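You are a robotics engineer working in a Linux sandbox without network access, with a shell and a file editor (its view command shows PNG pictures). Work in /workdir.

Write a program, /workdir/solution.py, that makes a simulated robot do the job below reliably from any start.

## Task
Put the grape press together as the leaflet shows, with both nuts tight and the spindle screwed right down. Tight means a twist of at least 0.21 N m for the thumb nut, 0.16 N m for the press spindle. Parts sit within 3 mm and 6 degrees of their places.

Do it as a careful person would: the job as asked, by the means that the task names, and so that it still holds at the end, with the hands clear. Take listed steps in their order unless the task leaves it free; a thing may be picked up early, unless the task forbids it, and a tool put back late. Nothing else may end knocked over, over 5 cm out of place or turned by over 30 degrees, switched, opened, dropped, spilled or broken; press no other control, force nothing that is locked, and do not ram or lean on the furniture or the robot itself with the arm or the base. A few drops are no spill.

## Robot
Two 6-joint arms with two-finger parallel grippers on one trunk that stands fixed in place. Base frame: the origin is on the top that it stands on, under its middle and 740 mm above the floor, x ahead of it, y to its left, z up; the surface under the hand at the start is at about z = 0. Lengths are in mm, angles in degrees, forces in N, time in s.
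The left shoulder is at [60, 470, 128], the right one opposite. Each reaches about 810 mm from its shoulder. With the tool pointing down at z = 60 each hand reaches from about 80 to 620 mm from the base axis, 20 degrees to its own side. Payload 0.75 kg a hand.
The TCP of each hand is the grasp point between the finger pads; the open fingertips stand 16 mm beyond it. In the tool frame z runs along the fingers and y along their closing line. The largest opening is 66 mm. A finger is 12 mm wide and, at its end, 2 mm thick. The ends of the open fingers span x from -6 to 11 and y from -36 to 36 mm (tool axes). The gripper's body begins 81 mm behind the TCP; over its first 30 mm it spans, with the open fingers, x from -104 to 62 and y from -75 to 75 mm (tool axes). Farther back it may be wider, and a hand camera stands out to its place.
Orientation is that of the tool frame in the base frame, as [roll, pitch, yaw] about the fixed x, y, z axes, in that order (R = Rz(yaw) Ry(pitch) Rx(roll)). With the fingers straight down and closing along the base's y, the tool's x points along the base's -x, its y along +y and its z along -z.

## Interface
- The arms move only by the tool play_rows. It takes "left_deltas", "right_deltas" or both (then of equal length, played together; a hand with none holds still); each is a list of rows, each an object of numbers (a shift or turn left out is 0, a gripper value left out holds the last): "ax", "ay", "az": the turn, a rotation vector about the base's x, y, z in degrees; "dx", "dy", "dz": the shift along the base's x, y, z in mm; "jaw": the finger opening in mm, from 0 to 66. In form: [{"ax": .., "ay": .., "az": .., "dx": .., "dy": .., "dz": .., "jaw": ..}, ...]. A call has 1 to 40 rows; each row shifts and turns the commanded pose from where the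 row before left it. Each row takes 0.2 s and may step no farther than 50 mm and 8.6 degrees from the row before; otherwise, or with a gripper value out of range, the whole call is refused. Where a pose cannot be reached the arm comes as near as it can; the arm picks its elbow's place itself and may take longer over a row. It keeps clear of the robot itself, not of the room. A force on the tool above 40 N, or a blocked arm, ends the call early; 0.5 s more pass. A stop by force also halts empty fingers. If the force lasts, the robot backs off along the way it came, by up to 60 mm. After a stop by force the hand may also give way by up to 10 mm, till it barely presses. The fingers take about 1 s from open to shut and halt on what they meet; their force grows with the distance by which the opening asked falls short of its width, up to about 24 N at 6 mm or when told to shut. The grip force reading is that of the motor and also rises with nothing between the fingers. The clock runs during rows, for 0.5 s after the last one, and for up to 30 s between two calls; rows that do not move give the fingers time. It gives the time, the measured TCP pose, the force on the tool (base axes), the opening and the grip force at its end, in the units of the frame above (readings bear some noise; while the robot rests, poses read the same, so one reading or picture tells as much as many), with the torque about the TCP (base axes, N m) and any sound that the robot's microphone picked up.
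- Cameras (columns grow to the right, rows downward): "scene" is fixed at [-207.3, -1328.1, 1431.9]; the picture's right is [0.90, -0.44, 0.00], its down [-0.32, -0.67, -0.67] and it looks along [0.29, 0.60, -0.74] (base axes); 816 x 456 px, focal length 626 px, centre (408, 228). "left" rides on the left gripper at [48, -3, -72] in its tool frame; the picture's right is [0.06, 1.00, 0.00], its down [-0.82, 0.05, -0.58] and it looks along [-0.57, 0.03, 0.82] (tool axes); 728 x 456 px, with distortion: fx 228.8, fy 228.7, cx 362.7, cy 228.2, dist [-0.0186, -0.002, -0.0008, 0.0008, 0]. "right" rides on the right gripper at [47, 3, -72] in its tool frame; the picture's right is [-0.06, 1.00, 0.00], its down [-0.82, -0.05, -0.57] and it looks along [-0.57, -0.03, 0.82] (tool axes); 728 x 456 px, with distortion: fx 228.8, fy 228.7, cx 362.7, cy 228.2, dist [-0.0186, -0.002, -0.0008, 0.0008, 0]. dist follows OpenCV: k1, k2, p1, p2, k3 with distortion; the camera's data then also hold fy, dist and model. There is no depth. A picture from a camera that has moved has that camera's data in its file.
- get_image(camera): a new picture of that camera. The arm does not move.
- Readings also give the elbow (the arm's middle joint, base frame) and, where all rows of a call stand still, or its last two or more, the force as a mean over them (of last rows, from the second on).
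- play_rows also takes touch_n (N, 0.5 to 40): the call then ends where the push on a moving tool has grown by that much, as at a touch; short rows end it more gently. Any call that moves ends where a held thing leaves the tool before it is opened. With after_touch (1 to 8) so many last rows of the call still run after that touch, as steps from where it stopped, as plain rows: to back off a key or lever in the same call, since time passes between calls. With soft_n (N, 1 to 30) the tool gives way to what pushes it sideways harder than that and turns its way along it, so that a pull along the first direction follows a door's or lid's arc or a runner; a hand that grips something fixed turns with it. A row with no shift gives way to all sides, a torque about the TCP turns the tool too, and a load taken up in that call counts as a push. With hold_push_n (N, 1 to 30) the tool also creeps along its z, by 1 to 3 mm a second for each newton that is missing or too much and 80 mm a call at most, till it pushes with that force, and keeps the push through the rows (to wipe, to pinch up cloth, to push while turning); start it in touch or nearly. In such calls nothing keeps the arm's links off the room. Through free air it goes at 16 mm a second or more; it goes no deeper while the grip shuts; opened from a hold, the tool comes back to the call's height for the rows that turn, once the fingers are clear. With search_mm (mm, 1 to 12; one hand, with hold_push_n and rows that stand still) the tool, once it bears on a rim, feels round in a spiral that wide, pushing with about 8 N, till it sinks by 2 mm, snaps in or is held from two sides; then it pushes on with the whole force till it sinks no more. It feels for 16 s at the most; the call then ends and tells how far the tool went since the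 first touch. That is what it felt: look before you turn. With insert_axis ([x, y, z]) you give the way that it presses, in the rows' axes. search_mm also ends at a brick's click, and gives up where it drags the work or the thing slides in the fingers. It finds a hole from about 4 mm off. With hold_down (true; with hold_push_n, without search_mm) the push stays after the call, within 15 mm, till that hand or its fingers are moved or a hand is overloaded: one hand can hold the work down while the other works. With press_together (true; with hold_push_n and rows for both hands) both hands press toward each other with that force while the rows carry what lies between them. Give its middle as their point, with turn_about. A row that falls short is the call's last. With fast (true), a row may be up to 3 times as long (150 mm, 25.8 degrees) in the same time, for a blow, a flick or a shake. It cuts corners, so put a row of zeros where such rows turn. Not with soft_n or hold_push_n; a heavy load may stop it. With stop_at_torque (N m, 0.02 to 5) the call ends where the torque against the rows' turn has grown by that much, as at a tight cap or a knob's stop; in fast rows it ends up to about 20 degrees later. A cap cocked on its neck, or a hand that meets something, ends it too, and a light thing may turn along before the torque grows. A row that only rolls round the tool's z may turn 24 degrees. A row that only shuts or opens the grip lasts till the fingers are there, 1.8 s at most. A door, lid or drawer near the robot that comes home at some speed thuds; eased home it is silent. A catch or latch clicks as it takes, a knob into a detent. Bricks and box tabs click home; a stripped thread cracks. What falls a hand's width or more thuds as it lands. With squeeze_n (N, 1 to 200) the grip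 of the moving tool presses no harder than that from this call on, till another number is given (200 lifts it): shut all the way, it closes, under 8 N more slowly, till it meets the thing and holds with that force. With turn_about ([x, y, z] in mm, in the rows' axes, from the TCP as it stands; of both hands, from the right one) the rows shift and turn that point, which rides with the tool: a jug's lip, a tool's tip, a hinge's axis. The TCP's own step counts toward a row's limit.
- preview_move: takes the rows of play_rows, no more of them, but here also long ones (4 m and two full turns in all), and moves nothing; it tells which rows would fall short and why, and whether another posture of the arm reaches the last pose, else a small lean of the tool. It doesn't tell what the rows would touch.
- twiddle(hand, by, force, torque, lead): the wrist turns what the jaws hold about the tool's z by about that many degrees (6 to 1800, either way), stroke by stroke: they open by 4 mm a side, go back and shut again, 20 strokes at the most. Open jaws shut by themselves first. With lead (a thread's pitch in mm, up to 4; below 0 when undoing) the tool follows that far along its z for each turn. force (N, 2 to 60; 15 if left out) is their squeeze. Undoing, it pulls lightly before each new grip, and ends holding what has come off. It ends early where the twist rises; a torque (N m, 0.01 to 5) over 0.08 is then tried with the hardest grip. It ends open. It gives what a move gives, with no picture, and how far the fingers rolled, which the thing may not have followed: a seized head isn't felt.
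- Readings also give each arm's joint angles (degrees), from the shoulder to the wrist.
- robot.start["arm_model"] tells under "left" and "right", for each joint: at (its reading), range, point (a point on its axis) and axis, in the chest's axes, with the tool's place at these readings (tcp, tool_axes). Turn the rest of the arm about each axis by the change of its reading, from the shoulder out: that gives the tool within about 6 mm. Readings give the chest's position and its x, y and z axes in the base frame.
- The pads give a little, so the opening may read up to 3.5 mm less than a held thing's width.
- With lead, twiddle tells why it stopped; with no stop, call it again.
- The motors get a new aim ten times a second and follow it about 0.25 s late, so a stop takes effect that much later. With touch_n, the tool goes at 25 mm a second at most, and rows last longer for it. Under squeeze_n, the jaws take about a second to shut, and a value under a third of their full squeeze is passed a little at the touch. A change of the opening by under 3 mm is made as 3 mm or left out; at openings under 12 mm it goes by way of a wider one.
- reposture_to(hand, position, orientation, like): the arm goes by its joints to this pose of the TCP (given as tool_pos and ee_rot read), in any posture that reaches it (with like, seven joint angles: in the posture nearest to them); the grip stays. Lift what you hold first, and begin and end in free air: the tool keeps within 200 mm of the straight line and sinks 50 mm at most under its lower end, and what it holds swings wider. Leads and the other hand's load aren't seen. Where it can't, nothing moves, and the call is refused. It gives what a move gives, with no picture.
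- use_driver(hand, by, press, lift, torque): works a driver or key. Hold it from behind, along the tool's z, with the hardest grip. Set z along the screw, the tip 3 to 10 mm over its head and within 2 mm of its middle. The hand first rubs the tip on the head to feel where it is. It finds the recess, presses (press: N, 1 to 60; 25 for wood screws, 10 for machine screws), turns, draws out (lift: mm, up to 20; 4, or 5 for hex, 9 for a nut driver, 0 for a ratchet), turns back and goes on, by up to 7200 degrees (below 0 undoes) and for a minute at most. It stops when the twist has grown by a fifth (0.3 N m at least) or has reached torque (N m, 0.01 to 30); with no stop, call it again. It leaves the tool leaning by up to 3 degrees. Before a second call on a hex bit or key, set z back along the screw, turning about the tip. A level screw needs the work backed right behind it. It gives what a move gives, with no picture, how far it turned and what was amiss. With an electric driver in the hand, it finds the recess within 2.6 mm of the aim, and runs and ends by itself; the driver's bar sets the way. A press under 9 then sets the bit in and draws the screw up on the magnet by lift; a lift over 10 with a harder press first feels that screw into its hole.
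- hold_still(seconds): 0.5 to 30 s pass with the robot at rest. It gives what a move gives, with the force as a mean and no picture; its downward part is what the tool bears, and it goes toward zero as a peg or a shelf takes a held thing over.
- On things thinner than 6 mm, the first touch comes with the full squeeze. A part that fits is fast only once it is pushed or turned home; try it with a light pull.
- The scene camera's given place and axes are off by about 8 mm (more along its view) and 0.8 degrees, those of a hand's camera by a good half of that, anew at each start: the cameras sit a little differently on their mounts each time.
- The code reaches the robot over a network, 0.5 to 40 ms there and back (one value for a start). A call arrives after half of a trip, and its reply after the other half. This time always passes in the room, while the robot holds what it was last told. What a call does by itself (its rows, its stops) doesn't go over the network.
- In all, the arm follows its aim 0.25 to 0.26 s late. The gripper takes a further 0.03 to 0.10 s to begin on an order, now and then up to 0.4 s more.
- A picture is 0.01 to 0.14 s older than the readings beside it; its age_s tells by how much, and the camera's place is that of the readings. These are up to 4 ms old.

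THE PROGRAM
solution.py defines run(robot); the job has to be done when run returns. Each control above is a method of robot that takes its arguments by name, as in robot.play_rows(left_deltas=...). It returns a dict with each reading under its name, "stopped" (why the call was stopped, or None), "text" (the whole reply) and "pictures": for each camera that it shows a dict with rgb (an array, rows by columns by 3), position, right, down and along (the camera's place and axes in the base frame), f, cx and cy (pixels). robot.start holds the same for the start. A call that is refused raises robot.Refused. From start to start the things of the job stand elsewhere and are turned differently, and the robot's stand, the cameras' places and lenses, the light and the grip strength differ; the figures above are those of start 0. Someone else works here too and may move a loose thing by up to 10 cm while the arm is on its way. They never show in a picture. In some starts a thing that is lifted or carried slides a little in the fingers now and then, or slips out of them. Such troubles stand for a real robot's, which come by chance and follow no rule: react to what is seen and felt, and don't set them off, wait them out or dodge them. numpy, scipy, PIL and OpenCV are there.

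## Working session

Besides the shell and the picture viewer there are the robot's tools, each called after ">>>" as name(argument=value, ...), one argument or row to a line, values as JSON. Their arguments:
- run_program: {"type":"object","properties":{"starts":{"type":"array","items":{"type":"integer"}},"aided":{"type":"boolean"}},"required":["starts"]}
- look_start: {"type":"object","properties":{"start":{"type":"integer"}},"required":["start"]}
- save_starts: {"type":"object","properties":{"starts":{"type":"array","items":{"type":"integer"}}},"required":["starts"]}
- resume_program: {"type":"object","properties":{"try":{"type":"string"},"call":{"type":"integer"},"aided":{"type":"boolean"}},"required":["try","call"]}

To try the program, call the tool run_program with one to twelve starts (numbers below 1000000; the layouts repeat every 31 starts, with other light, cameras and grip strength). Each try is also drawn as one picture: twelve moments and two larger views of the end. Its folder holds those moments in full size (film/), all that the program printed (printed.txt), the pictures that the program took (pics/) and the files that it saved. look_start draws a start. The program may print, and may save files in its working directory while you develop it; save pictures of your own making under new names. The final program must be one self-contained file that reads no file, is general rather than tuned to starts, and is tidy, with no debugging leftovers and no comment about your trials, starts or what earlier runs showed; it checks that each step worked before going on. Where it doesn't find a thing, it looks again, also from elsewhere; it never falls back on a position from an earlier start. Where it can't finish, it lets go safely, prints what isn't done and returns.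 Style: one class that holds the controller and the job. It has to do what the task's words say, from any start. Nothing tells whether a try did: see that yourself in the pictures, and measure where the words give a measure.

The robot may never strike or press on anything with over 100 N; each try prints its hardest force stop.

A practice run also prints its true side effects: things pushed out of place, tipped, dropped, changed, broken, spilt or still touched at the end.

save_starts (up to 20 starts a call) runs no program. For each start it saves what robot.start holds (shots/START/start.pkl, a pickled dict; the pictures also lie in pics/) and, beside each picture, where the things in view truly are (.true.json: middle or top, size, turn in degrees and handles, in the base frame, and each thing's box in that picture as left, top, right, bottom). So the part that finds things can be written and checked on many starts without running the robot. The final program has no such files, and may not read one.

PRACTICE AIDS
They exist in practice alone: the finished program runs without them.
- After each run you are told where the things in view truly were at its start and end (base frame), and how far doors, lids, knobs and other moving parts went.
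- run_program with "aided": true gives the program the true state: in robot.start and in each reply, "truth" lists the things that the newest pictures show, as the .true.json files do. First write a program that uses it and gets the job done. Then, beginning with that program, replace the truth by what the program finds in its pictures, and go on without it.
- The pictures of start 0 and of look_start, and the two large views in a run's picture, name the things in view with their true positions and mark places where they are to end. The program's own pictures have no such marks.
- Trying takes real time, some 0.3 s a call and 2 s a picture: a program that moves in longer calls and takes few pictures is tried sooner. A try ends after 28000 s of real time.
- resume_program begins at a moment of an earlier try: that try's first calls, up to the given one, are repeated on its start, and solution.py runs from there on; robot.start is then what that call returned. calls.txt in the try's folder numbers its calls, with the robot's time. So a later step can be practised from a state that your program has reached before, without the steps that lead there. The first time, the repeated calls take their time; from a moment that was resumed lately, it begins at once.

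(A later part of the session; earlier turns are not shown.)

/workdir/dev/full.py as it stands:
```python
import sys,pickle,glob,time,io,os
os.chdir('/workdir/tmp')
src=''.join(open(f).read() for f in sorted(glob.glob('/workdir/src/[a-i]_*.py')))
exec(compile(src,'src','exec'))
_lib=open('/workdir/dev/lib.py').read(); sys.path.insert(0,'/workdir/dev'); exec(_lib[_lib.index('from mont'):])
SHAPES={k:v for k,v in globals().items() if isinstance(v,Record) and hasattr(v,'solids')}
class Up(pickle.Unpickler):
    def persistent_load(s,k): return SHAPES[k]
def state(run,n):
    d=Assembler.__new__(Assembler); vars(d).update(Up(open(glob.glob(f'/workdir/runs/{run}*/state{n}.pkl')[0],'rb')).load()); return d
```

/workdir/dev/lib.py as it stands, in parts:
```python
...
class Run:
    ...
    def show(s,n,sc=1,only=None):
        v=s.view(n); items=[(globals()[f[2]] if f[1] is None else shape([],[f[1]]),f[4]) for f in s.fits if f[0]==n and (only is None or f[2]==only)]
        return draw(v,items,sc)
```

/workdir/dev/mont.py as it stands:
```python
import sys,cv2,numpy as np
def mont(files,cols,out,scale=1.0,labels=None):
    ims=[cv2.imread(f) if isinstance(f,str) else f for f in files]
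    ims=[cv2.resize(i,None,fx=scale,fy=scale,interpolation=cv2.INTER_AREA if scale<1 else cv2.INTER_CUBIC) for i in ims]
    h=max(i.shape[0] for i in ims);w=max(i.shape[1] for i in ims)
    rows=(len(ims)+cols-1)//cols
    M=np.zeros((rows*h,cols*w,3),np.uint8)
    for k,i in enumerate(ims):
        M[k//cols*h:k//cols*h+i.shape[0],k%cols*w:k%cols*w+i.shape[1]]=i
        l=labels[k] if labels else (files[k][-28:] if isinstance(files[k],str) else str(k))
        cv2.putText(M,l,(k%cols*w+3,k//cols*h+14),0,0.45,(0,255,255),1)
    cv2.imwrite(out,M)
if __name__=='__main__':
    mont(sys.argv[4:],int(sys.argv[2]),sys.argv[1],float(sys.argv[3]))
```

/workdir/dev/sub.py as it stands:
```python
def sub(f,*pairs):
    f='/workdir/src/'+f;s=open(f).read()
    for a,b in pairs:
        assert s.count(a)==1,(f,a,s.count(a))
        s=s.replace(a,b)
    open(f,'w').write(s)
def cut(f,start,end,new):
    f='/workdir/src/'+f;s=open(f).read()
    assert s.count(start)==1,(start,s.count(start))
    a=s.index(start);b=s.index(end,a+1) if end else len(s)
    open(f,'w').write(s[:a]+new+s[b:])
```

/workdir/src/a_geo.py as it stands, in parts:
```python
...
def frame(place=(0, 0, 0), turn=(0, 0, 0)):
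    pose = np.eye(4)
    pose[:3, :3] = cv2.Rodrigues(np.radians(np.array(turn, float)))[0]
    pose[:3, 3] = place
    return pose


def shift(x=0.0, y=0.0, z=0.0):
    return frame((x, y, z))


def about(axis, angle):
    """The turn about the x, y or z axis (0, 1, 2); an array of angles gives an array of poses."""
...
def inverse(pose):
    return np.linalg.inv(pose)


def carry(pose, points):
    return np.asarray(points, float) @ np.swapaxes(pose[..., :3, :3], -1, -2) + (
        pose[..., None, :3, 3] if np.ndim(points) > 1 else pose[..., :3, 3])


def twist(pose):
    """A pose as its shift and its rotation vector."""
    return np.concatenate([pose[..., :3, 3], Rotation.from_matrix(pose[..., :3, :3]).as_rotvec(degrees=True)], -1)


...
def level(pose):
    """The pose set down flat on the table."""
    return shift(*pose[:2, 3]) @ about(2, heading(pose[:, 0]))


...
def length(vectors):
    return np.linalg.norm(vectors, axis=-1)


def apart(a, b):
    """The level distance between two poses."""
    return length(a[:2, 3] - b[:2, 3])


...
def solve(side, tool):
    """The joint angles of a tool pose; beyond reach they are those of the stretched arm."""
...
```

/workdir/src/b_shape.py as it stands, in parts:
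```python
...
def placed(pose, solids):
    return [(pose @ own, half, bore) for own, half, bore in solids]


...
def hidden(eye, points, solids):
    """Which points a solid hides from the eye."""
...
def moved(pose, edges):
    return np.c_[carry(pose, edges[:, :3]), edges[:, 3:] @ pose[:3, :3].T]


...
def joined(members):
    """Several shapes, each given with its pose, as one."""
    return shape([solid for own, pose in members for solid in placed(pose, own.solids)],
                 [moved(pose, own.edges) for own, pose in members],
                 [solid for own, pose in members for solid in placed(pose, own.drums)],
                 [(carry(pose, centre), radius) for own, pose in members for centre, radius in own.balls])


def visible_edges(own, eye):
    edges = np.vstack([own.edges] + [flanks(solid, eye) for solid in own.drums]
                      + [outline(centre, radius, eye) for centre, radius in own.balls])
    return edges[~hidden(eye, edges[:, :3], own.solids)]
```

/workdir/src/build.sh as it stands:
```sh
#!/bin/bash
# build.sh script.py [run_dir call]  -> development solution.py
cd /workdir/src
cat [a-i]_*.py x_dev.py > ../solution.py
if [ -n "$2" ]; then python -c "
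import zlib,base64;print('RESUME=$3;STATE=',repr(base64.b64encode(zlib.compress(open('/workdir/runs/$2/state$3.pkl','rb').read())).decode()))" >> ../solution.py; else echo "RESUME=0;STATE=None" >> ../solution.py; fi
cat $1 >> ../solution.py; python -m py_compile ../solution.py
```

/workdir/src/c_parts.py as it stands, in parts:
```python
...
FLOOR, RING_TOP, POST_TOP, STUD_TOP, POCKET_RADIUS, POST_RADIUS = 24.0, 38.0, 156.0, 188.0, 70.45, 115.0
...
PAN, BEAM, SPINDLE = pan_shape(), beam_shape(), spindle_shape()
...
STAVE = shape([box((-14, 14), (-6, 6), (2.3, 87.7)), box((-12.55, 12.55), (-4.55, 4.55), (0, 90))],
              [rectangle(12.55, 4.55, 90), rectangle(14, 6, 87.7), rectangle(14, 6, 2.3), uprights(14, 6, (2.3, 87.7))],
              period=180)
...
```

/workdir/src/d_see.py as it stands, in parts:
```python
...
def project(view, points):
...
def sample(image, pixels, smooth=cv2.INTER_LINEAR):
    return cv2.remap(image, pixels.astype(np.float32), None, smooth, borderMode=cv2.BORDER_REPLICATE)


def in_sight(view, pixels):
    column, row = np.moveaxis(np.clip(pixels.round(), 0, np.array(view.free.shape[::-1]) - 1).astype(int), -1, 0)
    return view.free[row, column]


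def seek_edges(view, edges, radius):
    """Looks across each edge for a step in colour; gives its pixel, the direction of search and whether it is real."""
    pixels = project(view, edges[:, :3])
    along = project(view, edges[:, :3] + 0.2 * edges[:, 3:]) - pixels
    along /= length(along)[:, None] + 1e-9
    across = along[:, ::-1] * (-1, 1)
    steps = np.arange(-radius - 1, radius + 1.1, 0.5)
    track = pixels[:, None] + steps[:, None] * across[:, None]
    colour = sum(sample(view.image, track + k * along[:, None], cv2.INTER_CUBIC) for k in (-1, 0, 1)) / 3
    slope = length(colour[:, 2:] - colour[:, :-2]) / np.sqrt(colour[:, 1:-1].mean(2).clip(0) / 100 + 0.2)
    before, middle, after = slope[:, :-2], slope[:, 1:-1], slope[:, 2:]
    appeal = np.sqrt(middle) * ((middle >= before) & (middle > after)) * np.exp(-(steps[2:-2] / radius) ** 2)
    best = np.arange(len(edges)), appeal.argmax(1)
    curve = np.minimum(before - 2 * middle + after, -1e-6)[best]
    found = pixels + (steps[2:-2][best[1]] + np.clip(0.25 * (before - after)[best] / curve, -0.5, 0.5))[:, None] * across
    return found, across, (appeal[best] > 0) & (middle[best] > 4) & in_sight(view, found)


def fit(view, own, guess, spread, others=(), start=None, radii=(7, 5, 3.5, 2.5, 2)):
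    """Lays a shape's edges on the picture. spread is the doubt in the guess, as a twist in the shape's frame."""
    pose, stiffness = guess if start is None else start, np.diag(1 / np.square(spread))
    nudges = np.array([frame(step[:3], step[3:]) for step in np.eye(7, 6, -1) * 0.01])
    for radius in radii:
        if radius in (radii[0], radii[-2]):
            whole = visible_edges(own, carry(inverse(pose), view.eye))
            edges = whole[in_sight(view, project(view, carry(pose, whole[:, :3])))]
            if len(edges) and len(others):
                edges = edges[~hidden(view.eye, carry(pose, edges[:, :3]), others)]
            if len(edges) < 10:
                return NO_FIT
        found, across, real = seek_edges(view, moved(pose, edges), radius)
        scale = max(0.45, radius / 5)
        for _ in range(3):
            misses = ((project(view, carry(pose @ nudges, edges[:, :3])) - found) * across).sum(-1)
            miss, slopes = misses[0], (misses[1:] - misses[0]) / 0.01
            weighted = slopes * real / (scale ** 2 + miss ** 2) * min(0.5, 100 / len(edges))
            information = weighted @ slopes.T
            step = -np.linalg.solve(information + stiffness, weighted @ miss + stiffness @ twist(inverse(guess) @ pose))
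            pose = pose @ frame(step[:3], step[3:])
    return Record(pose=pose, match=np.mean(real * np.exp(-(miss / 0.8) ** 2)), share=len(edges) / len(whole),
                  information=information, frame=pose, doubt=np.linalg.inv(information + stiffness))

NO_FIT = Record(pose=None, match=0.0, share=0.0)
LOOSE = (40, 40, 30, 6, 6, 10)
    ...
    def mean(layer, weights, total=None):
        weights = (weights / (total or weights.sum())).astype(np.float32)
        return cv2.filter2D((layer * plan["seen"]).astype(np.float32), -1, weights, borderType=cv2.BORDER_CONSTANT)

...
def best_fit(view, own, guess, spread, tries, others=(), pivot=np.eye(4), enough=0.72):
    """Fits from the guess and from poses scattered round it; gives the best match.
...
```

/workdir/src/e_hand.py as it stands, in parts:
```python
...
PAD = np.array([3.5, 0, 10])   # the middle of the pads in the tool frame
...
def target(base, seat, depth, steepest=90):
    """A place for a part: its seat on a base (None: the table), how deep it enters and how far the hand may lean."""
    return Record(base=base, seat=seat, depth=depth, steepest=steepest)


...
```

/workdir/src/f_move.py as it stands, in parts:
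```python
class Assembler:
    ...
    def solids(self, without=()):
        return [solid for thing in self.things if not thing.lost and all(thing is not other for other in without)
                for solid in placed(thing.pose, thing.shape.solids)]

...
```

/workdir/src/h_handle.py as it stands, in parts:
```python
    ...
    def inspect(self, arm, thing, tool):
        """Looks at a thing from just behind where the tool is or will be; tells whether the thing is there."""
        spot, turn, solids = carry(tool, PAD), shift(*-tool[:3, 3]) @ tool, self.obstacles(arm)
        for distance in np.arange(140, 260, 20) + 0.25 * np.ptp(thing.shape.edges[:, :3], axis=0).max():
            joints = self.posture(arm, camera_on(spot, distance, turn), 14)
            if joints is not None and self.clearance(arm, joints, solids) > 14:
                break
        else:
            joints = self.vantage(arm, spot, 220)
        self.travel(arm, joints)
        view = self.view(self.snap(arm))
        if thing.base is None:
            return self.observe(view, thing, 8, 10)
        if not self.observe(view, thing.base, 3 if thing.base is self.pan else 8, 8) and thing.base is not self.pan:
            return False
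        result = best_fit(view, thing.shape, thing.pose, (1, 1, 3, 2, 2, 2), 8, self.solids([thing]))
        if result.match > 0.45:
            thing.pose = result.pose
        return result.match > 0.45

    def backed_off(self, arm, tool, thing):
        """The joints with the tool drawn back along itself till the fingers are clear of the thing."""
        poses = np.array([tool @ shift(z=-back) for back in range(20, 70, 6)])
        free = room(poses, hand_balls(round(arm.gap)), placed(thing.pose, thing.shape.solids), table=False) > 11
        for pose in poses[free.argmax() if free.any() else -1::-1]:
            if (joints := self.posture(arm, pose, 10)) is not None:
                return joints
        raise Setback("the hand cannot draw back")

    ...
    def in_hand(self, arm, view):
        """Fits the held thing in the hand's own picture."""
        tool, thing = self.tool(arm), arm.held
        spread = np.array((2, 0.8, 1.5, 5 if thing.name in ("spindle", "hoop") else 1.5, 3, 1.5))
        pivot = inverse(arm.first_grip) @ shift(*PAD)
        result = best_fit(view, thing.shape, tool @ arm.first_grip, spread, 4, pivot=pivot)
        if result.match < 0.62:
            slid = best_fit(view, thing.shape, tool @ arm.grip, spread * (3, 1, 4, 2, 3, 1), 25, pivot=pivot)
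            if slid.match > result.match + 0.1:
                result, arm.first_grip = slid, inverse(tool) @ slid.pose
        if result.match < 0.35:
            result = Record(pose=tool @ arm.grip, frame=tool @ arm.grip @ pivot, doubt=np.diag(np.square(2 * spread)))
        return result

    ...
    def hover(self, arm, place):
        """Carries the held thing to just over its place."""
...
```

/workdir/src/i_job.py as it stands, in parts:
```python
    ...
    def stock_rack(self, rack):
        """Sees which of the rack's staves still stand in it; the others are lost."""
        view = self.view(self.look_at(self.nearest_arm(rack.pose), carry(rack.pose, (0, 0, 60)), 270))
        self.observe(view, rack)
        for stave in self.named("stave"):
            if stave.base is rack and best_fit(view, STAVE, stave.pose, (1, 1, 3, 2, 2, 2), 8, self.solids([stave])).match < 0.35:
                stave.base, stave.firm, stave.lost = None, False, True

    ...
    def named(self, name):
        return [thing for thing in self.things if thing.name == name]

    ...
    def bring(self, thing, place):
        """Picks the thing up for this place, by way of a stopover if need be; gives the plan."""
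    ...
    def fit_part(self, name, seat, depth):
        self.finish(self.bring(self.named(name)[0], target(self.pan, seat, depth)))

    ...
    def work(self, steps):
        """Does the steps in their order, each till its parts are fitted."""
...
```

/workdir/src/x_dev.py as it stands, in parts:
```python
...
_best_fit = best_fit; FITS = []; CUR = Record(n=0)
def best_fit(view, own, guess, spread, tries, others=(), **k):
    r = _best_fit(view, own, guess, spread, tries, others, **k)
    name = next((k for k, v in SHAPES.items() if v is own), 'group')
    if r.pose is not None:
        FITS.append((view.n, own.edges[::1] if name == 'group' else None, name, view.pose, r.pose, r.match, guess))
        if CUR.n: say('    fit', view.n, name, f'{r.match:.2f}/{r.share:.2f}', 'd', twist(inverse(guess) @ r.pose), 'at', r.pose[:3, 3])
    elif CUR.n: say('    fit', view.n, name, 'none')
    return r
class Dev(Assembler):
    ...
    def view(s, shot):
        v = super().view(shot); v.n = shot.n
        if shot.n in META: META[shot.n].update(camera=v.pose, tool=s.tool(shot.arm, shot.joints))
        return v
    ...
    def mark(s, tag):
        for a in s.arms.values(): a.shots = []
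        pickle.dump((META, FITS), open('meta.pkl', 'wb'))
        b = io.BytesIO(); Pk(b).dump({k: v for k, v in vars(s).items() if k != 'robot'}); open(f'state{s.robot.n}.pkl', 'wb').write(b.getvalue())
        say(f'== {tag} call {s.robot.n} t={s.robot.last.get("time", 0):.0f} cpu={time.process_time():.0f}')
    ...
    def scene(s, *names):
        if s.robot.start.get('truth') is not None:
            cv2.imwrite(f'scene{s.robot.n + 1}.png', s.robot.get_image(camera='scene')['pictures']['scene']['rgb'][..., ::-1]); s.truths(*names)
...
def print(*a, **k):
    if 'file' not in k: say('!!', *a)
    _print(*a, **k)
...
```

```bash
cd /workdir/dev; cat > /workdir/tmp/e1.py <<'EOF'
import sys; sys.path.insert(0,'/workdir/dev')
from sub import *
cut('d_see.py','def seek_edges','NO_FIT = ','''def seek_edges(view, edges, radius):
    """Looks across each edge for a step in colour; gives its pixel, the direction of search and the step's sign (0: none)."""
    pixels = project(view, edges[:, :3])
    along = project(view, edges[:, :3] + 0.2 * edges[:, 3:]) - pixels
    along /= length(along)[:, None] + 1e-9
    across = along[:, ::-1] * (-1, 1)
    steps = np.arange(-radius - 1, radius + 1.1, 0.5)
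    track = pixels[:, None] + steps[:, None] * across[:, None]
    colour = sum(sample(view.image, track + k * along[:, None], cv2.INTER_CUBIC) for k in (-1, 0, 1)) / 3
    change = colour[:, 2:] - colour[:, :-2]
    slope = length(change)
    before, middle, after = slope[:, :-2], slope[:, 1:-1], slope[:, 2:]
    strength = middle / np.sqrt(colour[:, 2:-2].mean(2).clip(0) / 100 + 0.2)
    appeal = np.sqrt(strength) * ((middle >= before) & (middle > after)) * np.exp(-(steps[2:-2] / radius) ** 2)
    best = np.arange(len(edges)), appeal.argmax(1)
    curve = np.minimum(before - 2 * middle + after, -1e-6)[best]
    found = pixels + (steps[2:-2][best[1]] + np.clip(0.25 * (before - after)[best] / curve, -0.5, 0.5))[:, None] * across
    real = (appeal[best] > 0) & (strength[best] > 4) & in_sight(view, found)
    return found, across, real * np.sign(change[:, 1:-1][best].sum(1))


WEIGHT, BLOOM = 100, 0.15


def fit(view, own, guess, spread, others=(), start=None, radii=(7, 5, 3.5, 2.5, 2)):
    """Lays a shape's edges on the picture. spread is the doubt in the guess, as a twist in the shape's frame."""
    pose, stiffness = guess if start is None else start, np.diag(1 / np.square(spread))
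    nudges = np.array([frame(step[:3], step[3:]) for step in np.eye(7, 6, -1) * 0.01])
    for radius in radii:
        if radius in (radii[0], radii[-2]):
            whole = visible_edges(own, carry(inverse(pose), view.eye))
            edges = whole[in_sight(view, project(view, carry(pose, whole[:, :3])))]
            if len(edges) and len(others):
                edges = edges[~hidden(view.eye, carry(pose, edges[:, :3]), others)]
            if len(edges) < 10:
                return NO_FIT
        found, across, sign = seek_edges(view, moved(pose, edges), radius)
        scale = max(0.45, radius / 5)
        for _ in range(3):
            misses = ((project(view, carry(pose @ nudges, edges[:, :3])) - found) * across).sum(-1)
            miss, slopes = misses[0], (misses[1:] - misses[0]) / 0.01
            weights = np.abs(sign) / (scale ** 2 + miss ** 2) * min(0.005, 1 / len(edges)) * WEIGHT
            weighted = slopes * weights
            weighted -= np.outer(weighted @ sign, weights * sign) / (weights.sum() + BLOOM ** -2)   # bright things look larger
            information = weighted @ slopes.T
            step = -np.linalg.solve(information + stiffness, weighted @ miss + stiffness @ twist(inverse(guess) @ pose))
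            pose = pose @ frame(step[:3], step[3:])
    return Record(pose=pose, match=np.mean(np.abs(sign) * np.exp(-(miss / 0.8) ** 2)), share=len(edges) / len(whole),
                  information=information, frame=pose, doubt=np.linalg.inv(information + stiffness))


''')
EOF
cp ../src/d_see.py /workdir/tmp/d_old.py; python /workdir/tmp/e1.py
cat > t.py <<'EOF'
from full import *
import re
R=Run('023_start1'); d=state('023_start1',941)
F={}
for f in R.fits: F.setdefault(f[0],[]).append(f)
cases=[]
for n,fs in F.items():
    m=R.meta[n]
    if m['grip'] is None or fs[0][2]!='STAVE' or fs[-1][2]!='group': continue
    T=m['truth'];pan=[t for t in T if 'pan' in t['name']]
    if not pan or apart(fs[-1][4],d.pan.pose)>20: continue
    P=shift(*pan[0]['centre'][:2])@about(2,pan[0]['yaw'])@shift(0,10)
    est=inverse(fs[-1][4])@fs[0][4]
    if est[2,3]>60: continue
    rel=min((carry(inverse(P),t['centre']) for t in T if 'stave' in t['name']),key=lambda r:length(r-carry(est,(0,0,45))))
    cases.append((n,fs,rel,est))
print(len(cases))
rng=np.random.default_rng(0)
def test(tag):
    E={}
    for n,fs,rel,est in cases:
        if m['side']=='left' and n%3: continue
        v=R.view(n)
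        seated=[s for s in d.things if s.base is d.pan and any(length(carry(shift(*R.meta[n]['truth'][0]['centre'][:2])@about(2,82)@shift(0,10)@inverse(d.pan.pose)@s.pose,(0,0,45 if s.name=='stave' else 17))-t['centre'])<6 for t in R.meta[n]['truth'])]
        grp=joined([(PAN,np.eye(4))]+[(s.shape,inverse(d.pan.pose)@s.pose) for s in seated])
        b=best_fit(v,grp,level(fs[-1][4]),(3,3,2.5,.7,.7,1.5),3,placed(fs[0][4],STAVE.solids))
        guess=b.pose@shift(*(rel-carry(est,(0,0,45))))@est@shift(z=0)
        pivot=inverse(v.grip)@shift(*PAD)
        r=best_fit(v,STAVE,guess,np.array((2,.8,1.5,1.5,3,1.5)),4,pivot=pivot)
        E.setdefault(R.meta[n]['side']+str(np.round(rel[:2]/25).astype(int)),[]).append(np.r_[carry(inverse(b.pose)@r.pose,(0,0,45))-rel,r.match,b.match])
    print(tag)
    for k,v in E.items(): print('  ',k,len(v),np.mean(v,0))
    print(' rms',np.sqrt(np.mean([np.mean(np.square(v),0) for v in E.values()],0)))
for WEIGHT,BLOOM in((100,.001),(100,.2),(20,.2)): test((WEIGHT,BLOOM))
EOF
time python t.py
```

```text
79
(100, 0.001)
   right[-3  0] 2 [ 1.14 -1.2   0.18  0.85  0.82]
   right[3 0] 2 [ 0.46 -1.91  0.12  0.87  0.82]
   right[ 1 -3] 1 [ 1.17 -0.83  1.47  0.83  0.72]
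   right[ 1 -2] 4 [ 0.98 -1.53  1.    0.78  0.69]
   right[ 0 -3] 1 [-0.59 -1.    1.29  0.83  0.71]
   right[-1 -2] 3 [-1.6  -0.17  1.26  0.88  0.72]
   right[-2 -1] 1 [-0.39  0.2   1.95  0.63  0.63]
   right[-2 -2] 1 [-0.88 -0.31 -0.    0.75  0.7 ]
   right[-3  1] 4 [0.87 0.09 0.   0.85 0.72]
   right[-2  1] 4 [ 0.98 -0.2   0.03  0.95  0.72]
   right[ 2 -1] 4 [ 0.84 -1.83  1.31  0.53  0.58]
   right[1 2] 1 [-1.53  0.96  1.47  0.73  0.56]
   right[2 2] 3 [-0.56  0.21  0.67  0.9   0.59]
   right[2 1] 1 [ 1.35 -0.52  0.42  0.6   0.59]
   right[0 3] 12 [-0.81 -0.52  0.6   0.75  0.63]
   left[-1  2] 19 [ 0.16  0.46 -0.21  0.53  0.52]
   left[-1  3] 11 [-0.08  0.46 -0.35  0.58  0.5 ]
   left[-2  2] 3 [ 0.08  0.75 -0.41  0.61  0.52]
   right[-1  2] 2 [-0.08 -0.45  0.3   0.63  0.62]
 rms [1.01 1.03 1.   0.75 0.66]
(100, 0.2)
   right[-3  0] 2 [ 1.14 -1.2   0.18  0.85  0.82]
   right[3 0] 2 [ 0.46 -1.91  0.12  0.87  0.82]
   right[ 1 -3] 1 [ 1.17 -0.83  1.47  0.83  0.72]
   right[ 1 -2] 4 [ 0.98 -1.53  1.    0.78  0.69]
   right[ 0 -3] 1 [-0.59 -1.    1.29  0.83  0.71]
   right[-1 -2] 3 [-1.6  -0.17  1.26  0.88  0.72]
   right[-2 -1] 1 [-0.39  0.2   1.95  0.63  0.63]
   right[-2 -2] 1 [-0.88 -0.31 -0.    0.75  0.7 ]
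   right[-3  1] 4 [0.87 0.09 0.   0.85 0.72]
   right[-2  1] 4 [ 0.98 -0.2   0.03  0.95  0.72]
   right[ 2 -1] 4 [ 0.84 -1.83  1.31  0.53  0.58]
   right[1 2] 1 [-1.53  0.96  1.47  0.73  0.56]
   right[2 2] 3 [-0.56  0.21  0.67  0.9   0.59]
   right[2 1] 1 [ 1.35 -0.52  0.42  0.6   0.59]
   right[0 3] 12 [-0.81 -0.52  0.6   0.75  0.63]
   left[-1  2] 19 [ 0.16  0.46 -0.21  0.53  0.52]
   left[-1  3] 11 [-0.08  0.46 -0.35  0.58  0.5 ]
   left[-2  2] 3 [ 0.08  0.75 -0.41  0.61  0.52]
   right[-1  2] 2 [-0.08 -0.45  0.3   0.63  0.62]
 rms [1.01 1.03 1.   0.75 0.66]
(20, 0.2)
   right[-3  0] 2 [ 1.14 -1.2   0.18  0.85  0.82]
   right[3 0] 2 [ 0.46 -1.91  0.12  0.87  0.82]
   right[ 1 -3] 1 [ 1.17 -0.83  1.47  0.83  0.72]
   right[ 1 -2] 4 [ 0.98 -1.53  1.    0.78  0.69]
   right[ 0 -3] 1 [-0.59 -1.    1.29  0.83  0.71]
   right[-1 -2] 3 [-1.6  -0.17  1.26  0.88  0.72]
   right[-2 -1] 1 [-0.39  0.2   1.95  0.63  0.63]
   right[-2 -2] 1 [-0.88 -0.31 -0.    0.75  0.7 ]
   right[-3  1] 4 [0.87 0.09 0.   0.85 0.72]
   right[-2  1] 4 [ 0.98 -0.2   0.03  0.95  0.72]
   right[ 2 -1] 4 [ 0.84 -1.83  1.31  0.53  0.58]
   right[1 2] 1 [-1.53  0.96  1.47  0.73  0.56]
   right[2 2] 3 [-0.56  0.21  0.67  0.9   0.59]
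   right[2 1] 1 [ 1.35 -0.52  0.42  0.6   0.59]
   right[0 3] 12 [-0.81 -0.52  0.6   0.75  0.63]
   left[-1  2] 19 [ 0.16  0.46 -0.21  0.53  0.52]
   left[-1  3] 11 [-0.08  0.46 -0.35  0.58  0.5 ]
   left[-2  2] 3 [ 0.08  0.75 -0.41  0.61  0.52]
   right[-1  2] 2 [-0.08 -0.45  0.3   0.63  0.62]
 rms [1.01 1.03 1.   0.75 0.66]
real	1m15.330s
user	1m15.175s
sys	0m0.262s
```

```bash
cd /workdir/dev; python - <<'EOF'
s=open('t.py').read()
s=s.replace("for WEIGHT,BLOOM in((100,.001),(100,.2),(20,.2)): test((WEIGHT,BLOOM))","""import full
for full.WEIGHT,full.BLOOM,DZ in eval(sys.argv[1]): test((full.WEIGHT,full.BLOOM,DZ))""").replace("@est@shift(z=0)","@est@shift(z=DZ)").replace("    for k,v in E.items(): print('  ',k,len(v),np.mean(v,0))\n","    print(' mean',np.mean([np.mean(v,0) for v in E.values()],0))\n").replace("if m['side']=='left' and n%3","if R.meta[n]['side']=='left' and n%3").replace("-rel,r.match","-rel+(0,.6,0),r.match")
open('t.py','w').write(s)
EOF
python t.py "((100,.001,0),(100,.2,0),(20,.2,0),(8,.2,0))" > ../tmp/o1 & python t.py "((100,.2,-2),(20,.2,-2),(20,.2,2),(20,.5,0))" > ../tmp/o2; wait; cat ../tmp/o1 ../tmp/o2
cat > t2.py <<'EOF'
from lib import *
R=Run('023_start1')
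ns=[n for n in R.meta if 640<n<700][:1]+[n for n in R.meta if 760<n<800][:1]
ims=[R.show(n,3)[100:1150,500:1700] for n in ns]
mont(ims,2,'/workdir/tmp/a.png',0.8)
EOF
python t2.py
```

```text
79
(100, 0.001, 0)
 mean [0.04 0.35 0.7  0.76 0.66]
 rms [1.3  1.21 1.09 0.77 0.67]
(100, 0.2, 0)
 mean [0.22 0.21 0.61 0.74 0.66]
 rms [1.17 1.05 1.02 0.75 0.66]
(20, 0.2, 0)
 mean [0.01 0.06 0.31 0.73 0.66]
 rms [0.8  0.78 0.58 0.74 0.66]
(8, 0.2, 0)
 mean [0.03 0.15 0.07 0.68 0.66]
 rms [0.71 0.64 0.29 0.69 0.66]
79
(100, 0.2, -2)
 mean [ 0.16 -0.04 -0.23  0.73  0.66]
 rms [0.88 0.87 0.96 0.74 0.66]
(20, 0.2, -2)
 mean [ 0.08 -0.07 -1.06  0.7   0.66]
 rms [0.71 0.7  1.2  0.71 0.66]
(20, 0.2, 2)
 mean [-0.07  0.25  1.75  0.72  0.66]
 rms [0.98 0.87 1.83 0.73 0.66]
(20, 0.5, 0)
 mean [0.09 0.03 0.28 0.71 0.66]
 rms [0.71 0.77 0.58 0.72 0.66]
```

View /workdir/tmp/a.png

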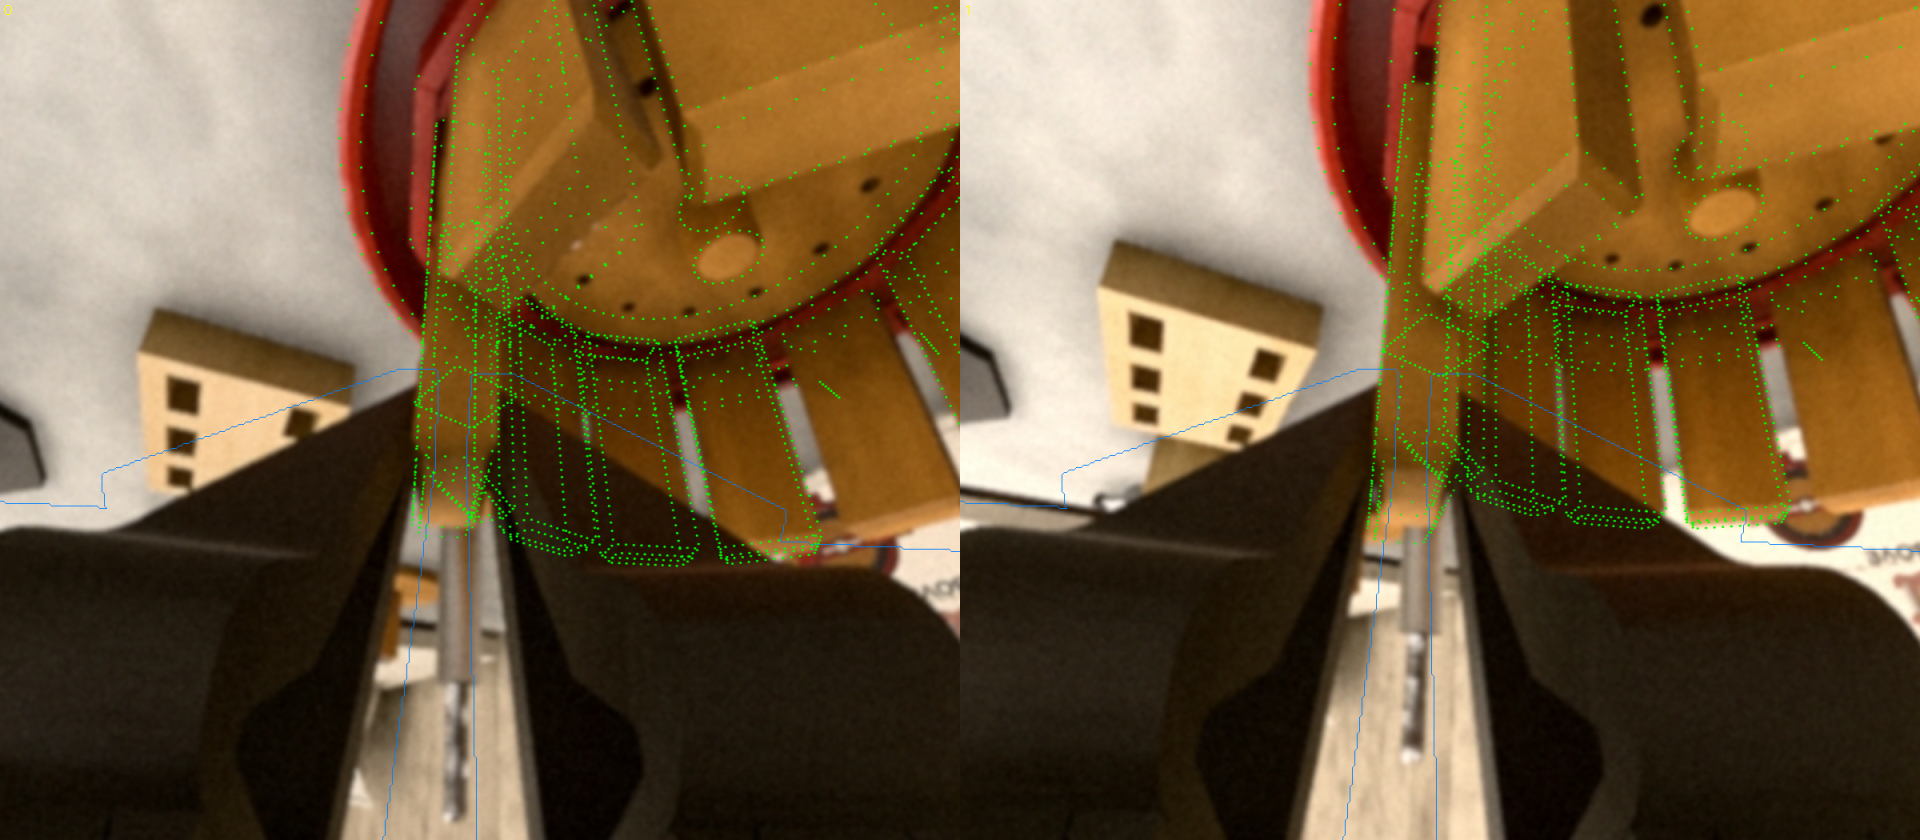

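```bash
cd /workdir/dev; cat > /workdir/tmp/e1.py <<'EOF'
import sys; sys.path.insert(0,'/workdir/dev')
from sub import *
sub('d_see.py',("WEIGHT, BLOOM = 100, 0.15\n\n\n",""),("min(0.005, 1 / len(edges)) * WEIGHT","min(0.2, 20 / len(edges))"),
 ("(weights.sum() + BLOOM ** -2)   # bright things look larger","(weights.sum() + 11)   # blur may swell what is bright"))
cut('h_handle.py',"        result = best_fit(view, thing.shape, thing.pose, (1, 1, 3, 2, 2, 2), 8","    def backed_off",'''        return self.behold_member(view, thing)

    def behold_member(self, view, thing):
        """Fits a thing that stands in or on another, and may not be right down; tells whether it is seen."""
        results = [(best_fit(view, thing.shape, shift(z=rise) @ thing.pose, (1, 1, 1 + rise / 7, 2, 2, 2), 4, self.solids([thing])), rise)
                   for rise in (0, 6, 13)]
        result, _ = max(results, key=lambda item: item[0].match - 0.06 * (item[1] > 0))
        if result.match > 0.42:
            thing.pose = result.pose
        return result.match > 0.42

''')
sub('h_handle.py',("""        pivot = inverse(arm.first_grip) @ shift(*PAD)
        result = best_fit(view, thing.shape, tool @ arm.first_grip, spread, 4, pivot=pivot)
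""","""        pivot, others = inverse(arm.first_grip) @ shift(*PAD), self.solids([thing])
        result = best_fit(view, thing.shape, tool @ arm.first_grip, spread, 4, others, pivot)
"""),("spread * (3, 1, 4, 2, 3, 1), 25, pivot=pivot)","spread * (3, 1, 4, 2, 3, 1), 25, others, pivot)"))
sub('i_job.py',("stave.base is rack and best_fit(view, STAVE, stave.pose, (1, 1, 3, 2, 2, 2), 8, self.solids([stave])).match < 0.35:","stave.base is rack and not self.behold_member(view, stave):"))
EOF
python /workdir/tmp/e1.py
cat > ../src/s2.py <<'EOF'
MOST_SETBACKS = 3
def script(d):
    p = d.named('pressing plate')[0]; p.firm = True; p.pose = d.pan.pose @ shift(z=40.5)
    d.work([('beam', lambda: d.fit_part('beam', shift(z=POST_TOP), STUD_TOP - POST_TOP))])
    d.scene('')
    nut = d.named('thumb nut')[0]
    k = min((-1, 1), key=lambda k: carry(d.pan.pose, (k * 115, 0, 0))[1])
    plan = d.bring(nut, target(d.pan, shift(k * 115, 0, 186), 2, 3))
    d.hover(plan.arm, plan.place); d.plan = plan; d.mark('hover'); d.scene('nut')
EOF
cd ../src; ./build.sh s2.py 023_start0 135 && echo ok
```

```text
ok
```

>>> resume_program(
  try="023_start0",
  call=135,
  aided=true,
)

```text
start 0: the program ran to its end; ended at 301 s after 16 calls; force stops 0; side effects: gp beam is still touched; gp beam does not stay where it was left; picture: runs/024_start0/film.png
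truly, at the start (base frame, mm): grape press pan middle [370.0, -117.0, 94.0], turned -95.0 degrees; drain board middle [478.0, -384.0, 17.0], turned 18.0 degrees; oak stave middle [191.0, 150.0, 51.0], turned -55.0 degrees; oak stave middle [218.0, 112.0, 51.0], turned -55.0 degrees; oak stave middle [244.0, 75.0, 51.0], turned -55.0 degrees; oak stave middle [235.0, 181.0, 51.0], turned -55.0 degrees; oak stave middle [262.0, 143.0, 51.0], turned -55.0 degrees; oak stave middle [288.0, 106.0, 51.0], turned -55.0 degrees; oak stave middle [293.0, -326.0, 51.0], turned -78.0 degrees; oak stave middle [303.0, -370.0, 51.0], turned -78.0 degrees; oak stave middle [313.0, -415.0, 51.0], turned -78.0 degrees; oak stave middle [346.0, -314.0, 51.0], turned -78.0 degrees; oak stave middle [356.0, -359.0, 51.0], turned -78.0 degrees; oak stave middle [366.0, -404.0, 51.0], turned -78.0 degrees; basket hoop middle [458.0, 128.0, 9.0], turned -90.0 degrees; pressing plate middle [428.0, -632.0, 43.0], turned 34.0 degrees
truly, at the end (base frame, mm): grape press pan middle [370.0, -117.0, 94.0], turned -95.0 degrees; oak stave middle [191.0, 150.0, 51.0], turned -55.0 degrees; oak stave middle [218.0, 112.0, 51.0], turned -55.0 degrees; oak stave middle [244.0, 75.0, 51.0], turned -55.0 degrees; oak stave middle [235.0, 181.0, 51.0], turned -55.0 degrees; oak stave middle [262.0, 143.0, 51.0], turned -55.0 degrees; oak stave middle [288.0, 106.0, 51.0], turned -55.0 degrees; oak stave middle [293.0, -326.0, 51.0], turned -78.0 degrees; oak stave middle [303.0, -370.0, 51.0], turned -78.0 degrees; oak stave middle [313.0, -415.0, 51.0], turned -78.0 degrees; oak stave middle [346.0, -314.0, 51.0], turned -78.0 degrees; oak stave middle [356.0, -359.0, 51.0], turned -78.0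 degrees; oak stave middle [366.0, -404.0, 51.0], turned -78.0 degrees; basket hoop middle [458.0, 128.0, 9.0], turned -90.0 degrees; pressing plate middle [381.0, -119.0, 83.0], turned 96.0 degrees; press crossbar middle [193.0, -120.0, 30.0], turned 90.0 degrees
FAILED 151 TypeError('best_fit() takes from 5 to 6 positional arguments but 7 were given')
```

```bash
cd /workdir/src; sed -i 's/def best_fit(view, own, guess, spread, tries, others=(), \*\*k):/def best_fit(view, own, guess, spread, tries, *a, **k):/; s/r = _best_fit(view, own, guess, spread, tries, others, \*\*k)/r = _best_fit(view, own, guess, spread, tries, *a, **k)/' x_dev.py; ./build.sh s2.py 023_start0 135 && echo ok
```

```text
ok
```

>>> resume_program(
  try="023_start0",
  call=135,
  aided=true,
)

```text
start 0: the program ran to its end; ended at 342 s after 46 calls; force stops 0; side effects: none; picture: runs/025_start0/film.png
truly, at the start (base frame, mm): grape press pan middle [370.0, -117.0, 94.0], turned -95.0 degrees; drain board middle [478.0, -384.0, 17.0], turned 18.0 degrees; oak stave middle [191.0, 150.0, 51.0], turned -55.0 degrees; oak stave middle [218.0, 112.0, 51.0], turned -55.0 degrees; oak stave middle [244.0, 75.0, 51.0], turned -55.0 degrees; oak stave middle [235.0, 181.0, 51.0], turned -55.0 degrees; oak stave middle [262.0, 143.0, 51.0], turned -55.0 degrees; oak stave middle [288.0, 106.0, 51.0], turned -55.0 degrees; oak stave middle [293.0, -326.0, 51.0], turned -78.0 degrees; oak stave middle [303.0, -370.0, 51.0], turned -78.0 degrees; oak stave middle [313.0, -415.0, 51.0], turned -78.0 degrees; oak stave middle [346.0, -314.0, 51.0], turned -78.0 degrees; oak stave middle [356.0, -359.0, 51.0], turned -78.0 degrees; oak stave middle [366.0, -404.0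, 51.0], turned -78.0 degrees; basket hoop middle [458.0, 128.0, 9.0], turned -90.0 degrees; pressing plate middle [428.0, -632.0, 43.0], turned 34.0 degrees
truly, at the end (base frame, mm): grape press pan middle [370.0, -117.0, 94.0], turned -95.0 degrees; oak stave middle [191.0, 150.0, 51.0], turned -55.0 degrees; oak stave middle [218.0, 112.0, 51.0], turned -55.0 degrees; oak stave middle [244.0, 75.0, 51.0], turned -55.0 degrees; oak stave middle [235.0, 181.0, 51.0], turned -55.0 degrees; oak stave middle [262.0, 143.0, 51.0], turned -55.0 degrees; oak stave middle [288.0, 106.0, 51.0], turned -55.0 degrees; oak stave middle [293.0, -326.0, 51.0], turned -78.0 degrees; oak stave middle [303.0, -370.0, 51.0], turned -78.0 degrees; oak stave middle [313.0, -415.0, 51.0], turned -78.0 degrees; oak stave middle [346.0, -314.0, 51.0], turned -78.0 degrees; oak stave middle [356.0, -359.0, 51.0], turned -78.0 degrees; oak stave middle [366.0, -404.0, 51.0], turned -78.0 degrees; basket hoop middle [458.0, 128.0, 9.0], turned -90.0 degrees; pressing plate middle [381.0, -119.0, 83.0], turned 96.0 degrees; press crossbar middle [381.0, -118.0, 164.0], turned 85.0 degrees
FAILED 181 Setback('no grasp takes the thumb nut to its place')
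```

```bash
cd /workdir/runs; cat > ../dev/lg <<'EOF'
#!/bin/bash
# lg run [from-regex] : condensed log
f=$(ls -d /workdir/runs/$1* | head -1)/log.txt
sed -n "/${2:-.}/,\$p" $f | grep -v "^    fit\|'oak stave'\|grape press pan\|^  File\|^    [ ~^a-z]*(.*)$\|~~" | sed "s/lead \[.*//; s/'name': //; s/'centre': //; s/'foot_top_z': //; s/\.0\([],]\)/\1/g" | cut -c1-${3:-170}
EOF
chmod +x ../dev/lg; ../dev/lg 025
```

```text
135 pick beam left at [526.4 302.    1.8] w 31 tilt 10 cost 4.6 to [ 200. -120.    0.]
149   gap 31.9
151   sight True grip change [-2.4 -0.4  1.1  0.1 -0.7  0. ] on base  tilt 0.4
153   height -3.1 of 0 off [-0.4  1.8] F [3.1, -10, -4.8] gap 31.9
156 pick beam right at [ 200. -120.    0.] w 31 tilt 0 cost 1.6 to [ 386.5 -118.4  155.9]
167   gap 31.7
169   sight True grip change [ 1.1  0.1  1.1 -0.2  0.3 -0.2] on base [ -1.1   1.1 205.3  -0.4  -0.7  -0.1] tilt 0.5
171   sight True grip change [ 0.6  0.2  1.9 -0.4  0.  -0.1] on base [ -0.8   0.5 186.4  -0.7  -0.7  -0.3] tilt 0.8
173   line_up 2 calls; miss [ 0.2 -0.1  0.2] ang [ 0.4  0.1 -0.3] 
174   height 24.6 of 32.0 off [1.5 1.4] F [-5.2, -5.3, -2.8] gap 31.7
175   height -4.1 of 32.0 off [0.8 1.1] F [11.1, 11.5, -0.5] gap 31.7
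== beam call 180 t=342 cpu=3
      truth {'basket hoop', [458, 128, 9], 'yaw': -90, 'tilt': 0, [0, 18]}
      truth {'pressing plate', [381, -119, 83], 'yaw': 96, 'tilt': 0, [40, 125]}
      truth {'press crossbar', [381, -118, 164], 'yaw': 85, 'tilt': 0, [150, 178]}
Traceback (most recent call last):
<run_path>.Setback: no grasp takes the thumb nut to its place

!! FAILED 181 Setback('no grasp takes the thumb nut to its place')
== end call 181 t=342 cpu=4
```

```bash
cd /workdir/dev; grep "  fit" ../runs/025_start0/log.txt | tail -16 | cut -c1-150; cat > t2.py <<'EOF'
from lib import *
R=Run('025_start0')
print(list(R.meta))
ns=[169,171,180]
ims=[R.show(n,2)[0:800,200:1300] for n in ns]+[cv2.resize(cv2.imread(R.dir+'/scene181.png')[100:300,280:555],None,fx=4,fy=4,interpolation=cv2.INTER_CUBIC)]
mont(ims,2,'/workdir/tmp/a.png',0.85)
EOF
python t2.py
```

```text
    fit 138 group 0.89/0.75 d [ 0.1 -1.3 -0.2  0.1  0.5 -0. ] at [526.1 300.7  -0.2]
    fit 141 BEAM 0.75/0.76 d [-0.   0.1 -0.1 -0.1  0.1  0.1] at [526.1 300.9  -0.3]
    fit 151 BEAM 0.80/0.59 d [ 2.7 -0.4 -0.7 -0.1 -0.7 -0. ] at [ 198.2 -120.4   14.4]
    fit 159 group 0.87/0.75 d [-4.4 -1.  -1.   0.2 -0.2 -0.2] at [ 199.  -115.6   -1. ]
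    fit 162 BEAM 0.79/0.74 d [ 0.8 -0.3  0.6 -0.3 -0.5  0.1] at [ 198.6 -116.4   -0.4]
    fit 169 BEAM 0.69/0.58 d [ 1.2 -0.2 -1.1 -0.2 -0.3  0.2] at [ 387.5 -118.5  205.4]
    fit 169 group 0.74/0.26 d [0.1 0.3 0.1 0.1 0.3 0.1] at [ 386.8 -118.5    0.1]
    fit 171 BEAM 0.74/0.58 d [ 0.6 -0.3 -1.9 -0.4 -0.   0.1] at [ 386.9 -118.5  186.5]
    fit 171 group 0.81/0.24 d [-0.2 -0.3  0.1  0.1  0.3  0.1] at [ 386.5 -118.3    0.1]
    fit 180 group 0.80/0.36 d [ 0.   0.6  0.3 -0.2  0.2 -0.1] at [ 387.1 -118.4    0.3]
    fit 180 BEAM 0.78/0.57 d [ 1.3 -0.3 -1.3  1.2 -2.2 -0.2] at [ 387.1 -120.2  155. ]
    fit 180 BEAM 0.53/0.56 d [ 0.2 -0.5 -1.9  1.2  1.   0.7] at [ 387.1 -119.   160.4]
    fit 180 BEAM 0.49/0.57 d [ 0.5 -0.5 -3.3  1.5  1.5  0.9] at [ 387.  -119.3  166. ]
[138, 141, 151, 159, 162, 169, 171, 180]
```

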